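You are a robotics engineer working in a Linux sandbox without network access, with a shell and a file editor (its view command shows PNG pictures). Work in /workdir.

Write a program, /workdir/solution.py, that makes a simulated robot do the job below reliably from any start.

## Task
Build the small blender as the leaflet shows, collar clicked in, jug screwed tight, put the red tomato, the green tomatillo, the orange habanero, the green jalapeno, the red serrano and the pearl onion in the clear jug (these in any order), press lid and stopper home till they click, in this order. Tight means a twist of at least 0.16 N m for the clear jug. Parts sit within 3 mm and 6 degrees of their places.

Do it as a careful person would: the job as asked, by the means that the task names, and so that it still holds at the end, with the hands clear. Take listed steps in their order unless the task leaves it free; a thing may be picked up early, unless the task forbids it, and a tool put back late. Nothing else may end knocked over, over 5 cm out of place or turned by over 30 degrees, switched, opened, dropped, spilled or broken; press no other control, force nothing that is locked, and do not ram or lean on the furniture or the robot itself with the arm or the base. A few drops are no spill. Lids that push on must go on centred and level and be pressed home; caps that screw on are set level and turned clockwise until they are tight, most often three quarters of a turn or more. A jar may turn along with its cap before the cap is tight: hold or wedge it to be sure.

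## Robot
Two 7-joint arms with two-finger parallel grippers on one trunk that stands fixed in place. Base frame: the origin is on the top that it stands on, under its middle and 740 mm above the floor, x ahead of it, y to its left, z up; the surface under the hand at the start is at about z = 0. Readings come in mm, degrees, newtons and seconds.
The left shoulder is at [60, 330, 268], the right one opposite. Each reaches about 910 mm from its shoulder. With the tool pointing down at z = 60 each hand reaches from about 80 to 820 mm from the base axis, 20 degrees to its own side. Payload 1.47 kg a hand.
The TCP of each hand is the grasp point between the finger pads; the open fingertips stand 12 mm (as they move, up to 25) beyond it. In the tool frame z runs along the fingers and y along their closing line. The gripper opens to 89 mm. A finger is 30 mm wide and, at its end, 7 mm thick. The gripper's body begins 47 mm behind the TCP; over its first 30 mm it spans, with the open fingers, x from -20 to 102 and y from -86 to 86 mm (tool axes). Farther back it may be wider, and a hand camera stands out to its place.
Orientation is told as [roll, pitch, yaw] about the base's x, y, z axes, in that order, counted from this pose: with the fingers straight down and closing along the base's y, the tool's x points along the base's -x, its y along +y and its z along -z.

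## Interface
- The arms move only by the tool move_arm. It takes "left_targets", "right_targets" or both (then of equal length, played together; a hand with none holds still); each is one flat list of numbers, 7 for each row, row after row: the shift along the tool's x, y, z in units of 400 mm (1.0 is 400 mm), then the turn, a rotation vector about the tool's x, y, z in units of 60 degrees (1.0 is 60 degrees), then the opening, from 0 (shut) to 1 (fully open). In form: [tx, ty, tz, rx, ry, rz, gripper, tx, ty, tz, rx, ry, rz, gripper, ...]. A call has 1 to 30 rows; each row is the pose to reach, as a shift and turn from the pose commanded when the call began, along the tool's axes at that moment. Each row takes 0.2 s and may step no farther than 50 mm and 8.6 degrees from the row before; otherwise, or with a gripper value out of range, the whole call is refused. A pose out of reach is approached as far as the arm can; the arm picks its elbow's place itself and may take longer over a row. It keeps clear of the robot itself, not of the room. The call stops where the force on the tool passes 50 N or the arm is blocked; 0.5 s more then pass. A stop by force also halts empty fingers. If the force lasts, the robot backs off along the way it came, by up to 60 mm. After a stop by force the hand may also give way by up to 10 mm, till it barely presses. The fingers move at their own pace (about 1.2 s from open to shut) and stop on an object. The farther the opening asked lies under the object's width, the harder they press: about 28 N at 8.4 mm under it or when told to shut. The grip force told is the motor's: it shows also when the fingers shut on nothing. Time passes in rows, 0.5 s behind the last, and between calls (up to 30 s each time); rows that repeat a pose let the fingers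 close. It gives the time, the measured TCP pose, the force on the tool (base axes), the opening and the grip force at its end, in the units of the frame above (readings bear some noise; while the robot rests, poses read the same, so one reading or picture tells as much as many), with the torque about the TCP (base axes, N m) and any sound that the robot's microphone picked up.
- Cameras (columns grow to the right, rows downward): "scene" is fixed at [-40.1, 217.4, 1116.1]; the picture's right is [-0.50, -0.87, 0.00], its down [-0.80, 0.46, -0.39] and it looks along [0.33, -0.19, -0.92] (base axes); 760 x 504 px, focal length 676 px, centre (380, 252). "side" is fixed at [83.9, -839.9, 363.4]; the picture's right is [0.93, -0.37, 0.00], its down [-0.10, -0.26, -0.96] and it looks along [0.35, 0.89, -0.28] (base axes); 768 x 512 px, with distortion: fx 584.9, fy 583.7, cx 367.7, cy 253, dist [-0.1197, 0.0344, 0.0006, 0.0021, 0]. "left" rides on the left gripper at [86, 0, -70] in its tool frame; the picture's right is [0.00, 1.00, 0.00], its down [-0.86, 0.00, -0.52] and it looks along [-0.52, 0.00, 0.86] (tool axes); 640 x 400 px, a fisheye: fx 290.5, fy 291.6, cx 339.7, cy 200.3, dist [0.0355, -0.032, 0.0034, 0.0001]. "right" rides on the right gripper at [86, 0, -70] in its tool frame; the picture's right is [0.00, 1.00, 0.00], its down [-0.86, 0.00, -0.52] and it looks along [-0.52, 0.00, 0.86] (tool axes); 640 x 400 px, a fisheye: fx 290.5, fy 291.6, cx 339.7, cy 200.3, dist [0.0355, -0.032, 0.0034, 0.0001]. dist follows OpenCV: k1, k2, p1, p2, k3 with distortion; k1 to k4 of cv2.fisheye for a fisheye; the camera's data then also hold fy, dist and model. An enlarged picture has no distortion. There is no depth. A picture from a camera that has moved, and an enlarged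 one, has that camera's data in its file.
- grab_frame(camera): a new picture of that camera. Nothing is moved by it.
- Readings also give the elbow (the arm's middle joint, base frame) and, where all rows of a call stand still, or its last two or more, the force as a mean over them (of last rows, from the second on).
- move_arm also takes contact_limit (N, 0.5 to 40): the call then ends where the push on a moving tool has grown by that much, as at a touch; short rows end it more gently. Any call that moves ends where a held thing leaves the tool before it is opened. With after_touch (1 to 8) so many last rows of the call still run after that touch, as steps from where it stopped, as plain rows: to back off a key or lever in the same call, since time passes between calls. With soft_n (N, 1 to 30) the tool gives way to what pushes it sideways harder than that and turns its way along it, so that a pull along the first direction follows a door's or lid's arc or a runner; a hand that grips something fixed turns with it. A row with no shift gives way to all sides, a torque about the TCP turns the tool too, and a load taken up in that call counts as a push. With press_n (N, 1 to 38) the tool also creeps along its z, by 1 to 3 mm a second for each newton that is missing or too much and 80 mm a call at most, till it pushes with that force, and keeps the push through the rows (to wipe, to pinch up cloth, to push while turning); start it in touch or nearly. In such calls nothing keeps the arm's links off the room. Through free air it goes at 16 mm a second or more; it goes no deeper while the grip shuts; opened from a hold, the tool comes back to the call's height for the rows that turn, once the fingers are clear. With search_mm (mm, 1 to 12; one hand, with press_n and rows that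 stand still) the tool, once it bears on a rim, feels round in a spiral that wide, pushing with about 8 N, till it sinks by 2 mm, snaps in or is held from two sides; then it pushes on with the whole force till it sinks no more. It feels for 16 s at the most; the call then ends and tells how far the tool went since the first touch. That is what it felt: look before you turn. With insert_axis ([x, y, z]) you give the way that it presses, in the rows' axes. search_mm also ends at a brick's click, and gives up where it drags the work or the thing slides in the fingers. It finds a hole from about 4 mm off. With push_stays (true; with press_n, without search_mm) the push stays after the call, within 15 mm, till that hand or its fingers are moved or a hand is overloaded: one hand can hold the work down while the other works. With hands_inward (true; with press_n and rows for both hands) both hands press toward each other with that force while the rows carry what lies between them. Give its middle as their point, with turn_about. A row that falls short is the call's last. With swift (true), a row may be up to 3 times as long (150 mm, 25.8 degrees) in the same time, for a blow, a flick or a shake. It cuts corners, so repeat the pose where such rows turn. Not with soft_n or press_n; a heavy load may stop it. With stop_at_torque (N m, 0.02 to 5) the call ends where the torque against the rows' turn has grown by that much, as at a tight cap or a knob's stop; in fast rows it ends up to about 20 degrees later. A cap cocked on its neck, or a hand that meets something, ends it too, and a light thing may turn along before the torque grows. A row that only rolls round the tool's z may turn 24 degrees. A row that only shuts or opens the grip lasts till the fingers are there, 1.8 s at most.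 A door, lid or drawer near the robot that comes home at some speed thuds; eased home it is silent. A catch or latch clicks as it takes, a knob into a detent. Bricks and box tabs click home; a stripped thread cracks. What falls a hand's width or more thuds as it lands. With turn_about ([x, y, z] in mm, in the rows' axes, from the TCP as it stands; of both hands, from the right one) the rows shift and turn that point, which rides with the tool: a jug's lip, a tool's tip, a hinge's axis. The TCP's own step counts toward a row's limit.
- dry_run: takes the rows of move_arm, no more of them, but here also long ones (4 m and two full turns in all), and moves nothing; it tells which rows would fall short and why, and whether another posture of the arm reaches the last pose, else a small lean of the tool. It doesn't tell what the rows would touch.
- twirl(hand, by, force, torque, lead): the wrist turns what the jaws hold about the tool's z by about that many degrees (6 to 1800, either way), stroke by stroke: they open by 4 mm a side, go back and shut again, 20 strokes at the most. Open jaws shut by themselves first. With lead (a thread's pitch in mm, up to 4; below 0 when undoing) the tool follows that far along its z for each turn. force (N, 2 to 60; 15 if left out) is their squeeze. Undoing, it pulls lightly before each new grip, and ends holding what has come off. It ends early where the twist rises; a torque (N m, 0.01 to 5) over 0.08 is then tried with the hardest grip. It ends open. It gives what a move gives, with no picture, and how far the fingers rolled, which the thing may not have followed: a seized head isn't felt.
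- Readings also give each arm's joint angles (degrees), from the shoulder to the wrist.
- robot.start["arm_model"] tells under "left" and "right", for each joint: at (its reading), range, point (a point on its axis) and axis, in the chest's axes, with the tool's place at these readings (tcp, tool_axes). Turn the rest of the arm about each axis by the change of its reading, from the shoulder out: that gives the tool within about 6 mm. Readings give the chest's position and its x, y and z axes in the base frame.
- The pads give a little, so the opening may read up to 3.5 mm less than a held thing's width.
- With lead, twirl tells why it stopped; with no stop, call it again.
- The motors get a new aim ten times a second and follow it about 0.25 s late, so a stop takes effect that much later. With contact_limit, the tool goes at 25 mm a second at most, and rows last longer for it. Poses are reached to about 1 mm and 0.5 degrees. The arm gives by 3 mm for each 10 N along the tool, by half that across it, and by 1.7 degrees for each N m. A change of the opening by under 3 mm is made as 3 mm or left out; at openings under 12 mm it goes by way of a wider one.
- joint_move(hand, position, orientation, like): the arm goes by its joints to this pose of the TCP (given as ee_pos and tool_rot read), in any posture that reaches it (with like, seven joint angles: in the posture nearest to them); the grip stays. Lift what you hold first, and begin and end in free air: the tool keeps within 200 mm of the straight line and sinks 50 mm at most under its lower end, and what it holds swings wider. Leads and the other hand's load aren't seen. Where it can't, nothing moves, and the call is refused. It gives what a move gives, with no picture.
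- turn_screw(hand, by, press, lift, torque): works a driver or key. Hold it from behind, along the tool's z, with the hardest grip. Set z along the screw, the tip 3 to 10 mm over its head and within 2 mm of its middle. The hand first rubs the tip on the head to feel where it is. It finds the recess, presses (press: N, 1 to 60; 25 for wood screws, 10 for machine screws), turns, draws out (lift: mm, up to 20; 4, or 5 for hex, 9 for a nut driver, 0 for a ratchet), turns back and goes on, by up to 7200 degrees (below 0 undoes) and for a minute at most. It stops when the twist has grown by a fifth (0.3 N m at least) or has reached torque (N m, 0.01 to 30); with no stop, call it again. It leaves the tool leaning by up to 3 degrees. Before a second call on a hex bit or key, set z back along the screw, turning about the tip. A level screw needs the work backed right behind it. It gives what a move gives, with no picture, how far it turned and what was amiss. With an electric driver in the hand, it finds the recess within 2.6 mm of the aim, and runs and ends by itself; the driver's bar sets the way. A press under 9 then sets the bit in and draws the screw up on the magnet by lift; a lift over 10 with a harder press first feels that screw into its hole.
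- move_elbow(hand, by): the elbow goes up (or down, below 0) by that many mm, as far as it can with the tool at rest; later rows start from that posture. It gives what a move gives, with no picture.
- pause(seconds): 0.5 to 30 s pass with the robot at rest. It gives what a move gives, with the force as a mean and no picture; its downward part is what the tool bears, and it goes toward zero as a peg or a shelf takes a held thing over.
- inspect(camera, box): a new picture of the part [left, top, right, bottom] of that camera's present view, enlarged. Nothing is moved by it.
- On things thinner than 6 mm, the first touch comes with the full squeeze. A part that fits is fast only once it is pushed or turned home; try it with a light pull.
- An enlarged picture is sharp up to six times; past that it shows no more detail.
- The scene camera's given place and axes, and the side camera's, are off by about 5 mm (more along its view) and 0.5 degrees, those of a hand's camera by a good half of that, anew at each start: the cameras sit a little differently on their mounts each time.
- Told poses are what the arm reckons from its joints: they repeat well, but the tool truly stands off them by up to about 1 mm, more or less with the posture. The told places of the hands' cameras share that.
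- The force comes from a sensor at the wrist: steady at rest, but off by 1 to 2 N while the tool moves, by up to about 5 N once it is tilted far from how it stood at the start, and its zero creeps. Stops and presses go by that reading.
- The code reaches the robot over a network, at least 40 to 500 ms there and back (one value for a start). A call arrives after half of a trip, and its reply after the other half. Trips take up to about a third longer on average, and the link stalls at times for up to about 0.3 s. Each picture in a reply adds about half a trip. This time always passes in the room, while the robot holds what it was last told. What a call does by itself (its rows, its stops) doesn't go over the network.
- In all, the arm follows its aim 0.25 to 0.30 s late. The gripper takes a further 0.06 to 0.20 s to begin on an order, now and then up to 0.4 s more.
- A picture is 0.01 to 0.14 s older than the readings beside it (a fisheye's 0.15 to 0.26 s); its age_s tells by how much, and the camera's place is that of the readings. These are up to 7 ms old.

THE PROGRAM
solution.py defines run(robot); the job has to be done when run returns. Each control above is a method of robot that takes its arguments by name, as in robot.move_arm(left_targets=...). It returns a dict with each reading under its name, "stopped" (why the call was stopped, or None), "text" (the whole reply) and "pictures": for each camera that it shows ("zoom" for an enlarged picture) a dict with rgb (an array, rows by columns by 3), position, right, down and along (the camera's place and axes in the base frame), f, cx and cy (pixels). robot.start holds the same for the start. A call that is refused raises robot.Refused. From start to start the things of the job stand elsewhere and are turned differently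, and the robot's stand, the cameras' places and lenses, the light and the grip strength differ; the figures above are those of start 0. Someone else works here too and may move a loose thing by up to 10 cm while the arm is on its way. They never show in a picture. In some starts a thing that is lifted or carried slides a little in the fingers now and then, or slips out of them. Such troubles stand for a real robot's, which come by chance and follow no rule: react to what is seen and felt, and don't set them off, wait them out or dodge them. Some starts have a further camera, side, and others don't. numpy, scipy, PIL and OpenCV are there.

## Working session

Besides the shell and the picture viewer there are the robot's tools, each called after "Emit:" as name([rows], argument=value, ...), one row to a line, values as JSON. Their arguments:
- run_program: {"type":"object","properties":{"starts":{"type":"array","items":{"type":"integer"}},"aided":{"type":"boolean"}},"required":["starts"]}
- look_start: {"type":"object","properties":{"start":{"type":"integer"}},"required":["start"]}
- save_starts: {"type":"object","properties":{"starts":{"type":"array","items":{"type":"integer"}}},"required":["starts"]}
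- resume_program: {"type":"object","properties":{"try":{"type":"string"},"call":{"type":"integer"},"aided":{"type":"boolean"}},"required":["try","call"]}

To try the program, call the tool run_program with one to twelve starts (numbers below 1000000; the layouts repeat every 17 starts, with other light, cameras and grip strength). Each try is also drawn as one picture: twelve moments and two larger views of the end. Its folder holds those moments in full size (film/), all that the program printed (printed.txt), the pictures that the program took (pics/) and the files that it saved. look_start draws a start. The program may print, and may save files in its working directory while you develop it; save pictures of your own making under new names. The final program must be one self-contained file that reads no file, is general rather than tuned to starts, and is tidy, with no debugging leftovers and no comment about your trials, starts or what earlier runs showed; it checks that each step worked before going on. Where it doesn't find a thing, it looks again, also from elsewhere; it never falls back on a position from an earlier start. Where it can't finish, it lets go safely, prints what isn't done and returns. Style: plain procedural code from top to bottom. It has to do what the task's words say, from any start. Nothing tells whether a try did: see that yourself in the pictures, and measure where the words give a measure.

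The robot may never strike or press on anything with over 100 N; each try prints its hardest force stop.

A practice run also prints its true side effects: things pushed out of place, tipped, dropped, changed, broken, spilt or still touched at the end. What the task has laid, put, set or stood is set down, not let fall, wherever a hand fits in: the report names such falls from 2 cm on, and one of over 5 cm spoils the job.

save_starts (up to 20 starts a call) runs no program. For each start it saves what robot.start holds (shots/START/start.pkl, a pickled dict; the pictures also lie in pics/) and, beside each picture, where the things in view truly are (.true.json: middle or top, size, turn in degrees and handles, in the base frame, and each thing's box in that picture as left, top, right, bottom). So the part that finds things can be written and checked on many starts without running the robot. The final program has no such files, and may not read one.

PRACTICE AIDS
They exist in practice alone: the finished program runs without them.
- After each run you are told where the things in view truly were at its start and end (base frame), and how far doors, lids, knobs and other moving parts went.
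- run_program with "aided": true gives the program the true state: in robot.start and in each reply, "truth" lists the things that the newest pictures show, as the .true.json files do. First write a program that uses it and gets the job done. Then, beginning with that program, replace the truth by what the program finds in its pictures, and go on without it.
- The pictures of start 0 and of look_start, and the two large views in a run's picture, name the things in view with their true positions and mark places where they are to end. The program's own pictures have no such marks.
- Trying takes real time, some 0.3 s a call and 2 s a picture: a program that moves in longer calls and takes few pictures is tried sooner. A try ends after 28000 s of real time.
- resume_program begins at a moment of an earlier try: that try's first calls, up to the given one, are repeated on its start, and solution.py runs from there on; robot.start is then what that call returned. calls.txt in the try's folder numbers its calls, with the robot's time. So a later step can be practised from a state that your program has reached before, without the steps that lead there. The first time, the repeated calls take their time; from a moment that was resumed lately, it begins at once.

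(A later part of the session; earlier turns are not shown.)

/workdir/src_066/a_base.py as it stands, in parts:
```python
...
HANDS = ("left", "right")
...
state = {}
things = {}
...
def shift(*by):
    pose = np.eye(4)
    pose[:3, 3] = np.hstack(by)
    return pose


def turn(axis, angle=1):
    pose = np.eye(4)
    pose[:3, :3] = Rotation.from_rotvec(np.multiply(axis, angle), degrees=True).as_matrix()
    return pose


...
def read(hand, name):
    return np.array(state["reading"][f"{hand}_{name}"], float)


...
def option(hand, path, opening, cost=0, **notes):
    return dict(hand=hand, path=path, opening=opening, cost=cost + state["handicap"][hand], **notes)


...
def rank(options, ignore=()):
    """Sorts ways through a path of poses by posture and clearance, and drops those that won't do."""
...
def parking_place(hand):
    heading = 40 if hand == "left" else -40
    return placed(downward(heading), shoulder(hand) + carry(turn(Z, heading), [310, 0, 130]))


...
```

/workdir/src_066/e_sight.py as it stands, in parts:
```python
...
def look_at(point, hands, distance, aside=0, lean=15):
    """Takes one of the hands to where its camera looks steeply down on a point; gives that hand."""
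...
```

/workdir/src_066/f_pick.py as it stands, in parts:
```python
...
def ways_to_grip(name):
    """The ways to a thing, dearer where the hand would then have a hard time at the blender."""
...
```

View /workdir/my/a.png

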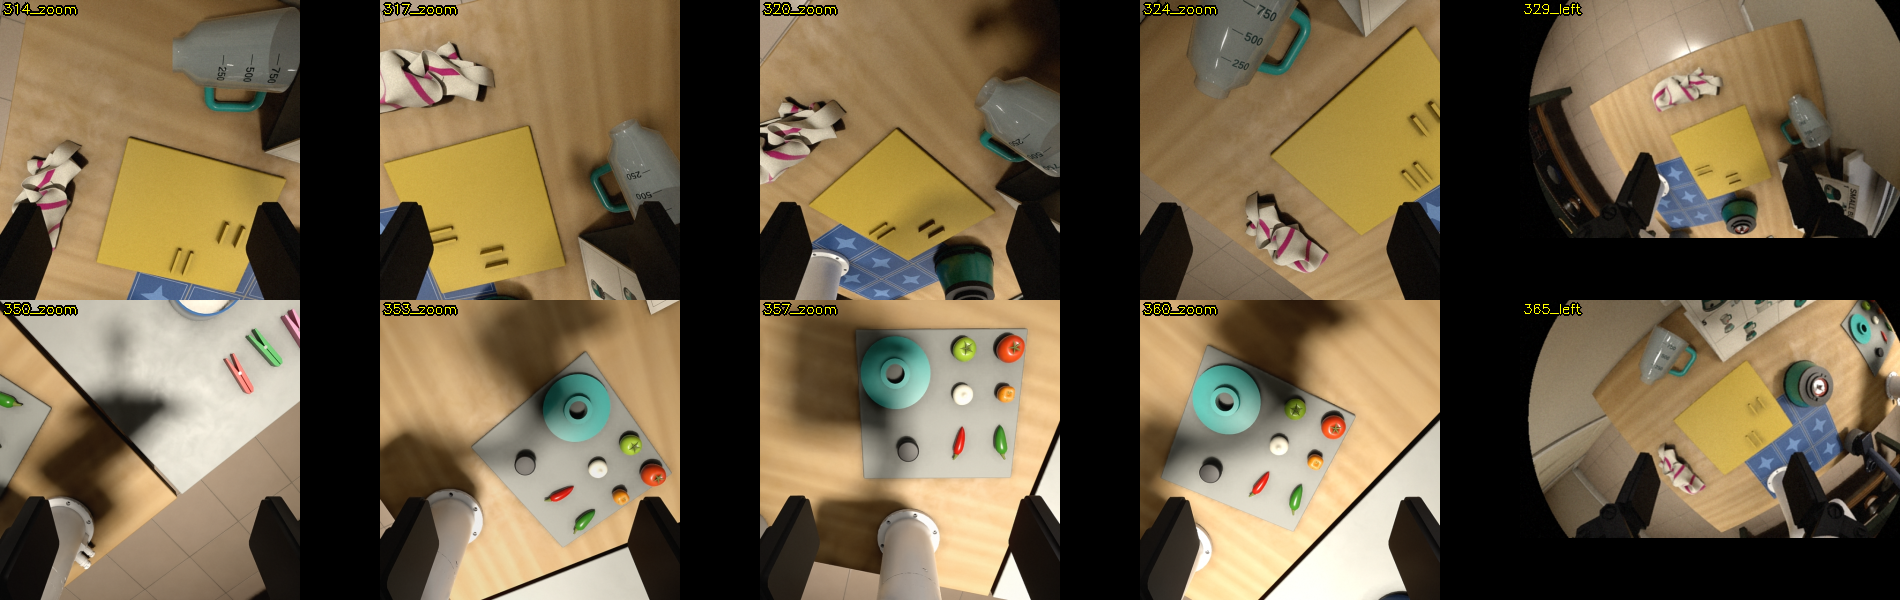

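```bash
cd /workdir && cat > dev/t98.py <<'E'
exec(open('dev/ds.py').read())
things['leaflet']=shift(528,63,0); things['motor']=shift(329,99,0); state['handicap']=dict.fromkeys(HANDS,0)
if len(sys.argv)>1:
    things['jug']=shift(329,99,104)@turn(Z,120); state['built']+=['collar','jug']
def start_on(o,ignore=()):
    w=rank(o,ignore); return w[0] if w else None
def ways_to_seat(*a): return [option('left',[parking_place('left')],50)]
print('L: look 420, l: only 260, s: sides ok, g: grip')
ys=range(700,-801,-100)
print('     '+''.join('%5d'%y for y in ys))
for x in (680,640,600,560,500,420,340,260,180,100,20):
    row_=''
    for y in ys:
        p=np.array([x,y,20.]); things.pop('tomato',None)
        a='L' if look_at(p,HANDS,420) else 'l' if look_at(p,HANDS,260) else '.'
        b='s' if look_at(p,HANDS,220) else '.'
        things['tomato']=shift(x,y,8); g='g' if rank(ways_to_grip('tomato'),['tomato']) else '.'
        row_+='  '+a+b+g
    print('%5d'%x+row_,flush=True)
E
python3 dev/t98.py > my/m1.txt & python3 dev/t98.py jug > my/m2.txt; wait; cat my/m1.txt my/m2.txt
```

```text
L: look 420, l: only 260, s: sides ok, g: grip
       700  600  500  400  300  200  100    0 -100 -200 -300 -400 -500 -600 -700 -800
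  680  ...  ...  ...  ...  ...  ...  ...  ...  ...  ...  ...  ...  ...  ...  ...  ...
  640  ..g  L.g  L.g  ..g  ...  ...  L..  ...  L..  ...  ..g  ..g  L.g  L.g  ..g  ..g
  600  Lsg  Lsg  Lsg  Lsg  Ls.  Ls.  Ls.  Ls.  Ls.  Lsg  Lsg  Lsg  Lsg  Lsg  Lsg  Lsg
  560  Lsg  Lsg  Lsg  Lsg  Lsg  Ls.  Ls.  Ls.  Ls.  Lsg  Lsg  Lsg  Lsg  Lsg  Lsg  Lsg
  500  Lsg  Lsg  Lsg  Lsg  Lsg  Lsg  Lsg  Lsg  Lsg  Lsg  Lsg  Lsg  Lsg  Lsg  Lsg  Lsg
  420  Lsg  Lsg  Lsg  Lsg  Lsg  Lsg  Lsg  Lsg  Lsg  Lsg  Lsg  Lsg  Lsg  Lsg  Lsg  Lsg
  340  Lsg  Lsg  Lsg  Lsg  Lsg  Lsg  Ls.  Lsg  Lsg  Lsg  Lsg  Lsg  Lsg  Lsg  Lsg  Lsg
  260  Lsg  Lsg  Lsg  Lsg  Lsg  Lsg  Ls.  Lsg  Lsg  Lsg  Lsg  Lsg  Lsg  Lsg  Lsg  Lsg
  180  Lsg  Lsg  Lsg  Lsg  Lsg  Lsg  Lsg  Lsg  Lsg  Lsg  Lsg  Lsg  Lsg  Lsg  Lsg  Lsg
  100  Lsg  Lsg  Lsg  L.g  L..  Lsg  Lsg  Lsg  Lsg  Lsg  L..  L.g  Lsg  Lsg  Lsg  Lsg
   20  Lsg  Lsg  Lsg  L.g  L..  Lsg  Lsg  Lsg  Lsg  Lsg  L..  L.g  Lsg  Lsg  Lsg  Lsg
L: look 420, l: only 260, s: sides ok, g: grip
       700  600  500  400  300  200  100    0 -100 -200 -300 -400 -500 -600 -700 -800
  680  ...  ...  ...  ...  ...  ...  ...  ...  ...  ...  ...  ...  ...  ...  ...  ...
  640  ..g  L.g  L.g  ..g  ...  ...  L..  ...  L..  ...  ..g  ..g  L.g  L.g  ..g  ..g
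  600  Lsg  Lsg  Lsg  Lsg  Ls.  Ls.  Ls.  Ls.  Ls.  Lsg  Lsg  Lsg  Lsg  Lsg  Lsg  Lsg
  560  Lsg  Lsg  Lsg  Lsg  Lsg  Ls.  Ls.  Ls.  Ls.  Lsg  Lsg  Lsg  Lsg  Lsg  Lsg  Lsg
  500  Lsg  Lsg  Lsg  Lsg  Lsg  Lsg  Lsg  Lsg  Lsg  Lsg  Lsg  Lsg  Lsg  Lsg  Lsg  Lsg
  420  Lsg  Lsg  Lsg  Lsg  Lsg  Lsg  Lsg  Lsg  Lsg  Lsg  Lsg  Lsg  Lsg  Lsg  Lsg  Lsg
  340  Lsg  Lsg  Lsg  Lsg  Lsg  Lsg  L..  Lsg  Lsg  Lsg  Lsg  Lsg  Lsg  Lsg  Lsg  Lsg
  260  Lsg  Lsg  Lsg  Lsg  Lsg  Lsg  Ls.  Lsg  Lsg  Lsg  Lsg  Lsg  Lsg  Lsg  Lsg  Lsg
  180  Lsg  Lsg  Lsg  Lsg  Lsg  Lsg  Lsg  Lsg  Lsg  Lsg  Lsg  Lsg  Lsg  Lsg  Lsg  Lsg
  100  Lsg  Lsg  Lsg  L.g  L..  Lsg  Lsg  Lsg  Lsg  Lsg  L..  L.g  Lsg  Lsg  Lsg  Lsg
   20  Lsg  Lsg  Lsg  L.g  L..  Lsg  Lsg  Lsg  Lsg  Lsg  L..  L.g  Lsg  Lsg  Lsg  Lsg
```

```bash
cd /workdir && md5sum solution.py && cat src_066/*.py | md5sum && grep -n -i "truth\|pickle\|open(\|imwrite\|debug\|trial" solution.py; grep -n "print(" solution.py; python3 - <<'E'
import ast,re
s=open('/workdir/solution.py').read()
print('unused:',[n.name for n in ast.parse(s).body if isinstance(n,ast.FunctionDef) and len(re.findall(r'\b'+n.name+r'\b',s))<2])
E
```

```text
a35fe39dd24c1103a2b86e8fa6e363f1  solution.py
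a35fe39dd24c1103a2b86e8fa6e363f1  -
1698:            print(f"The {name} slipped out of the hand.")
1928:        print("The blender is built, filled and closed.")
1930:        print(f"Stopped because {trouble}. Not done: {', '.join(what for what, _ in steps)}.")
unused: []
```

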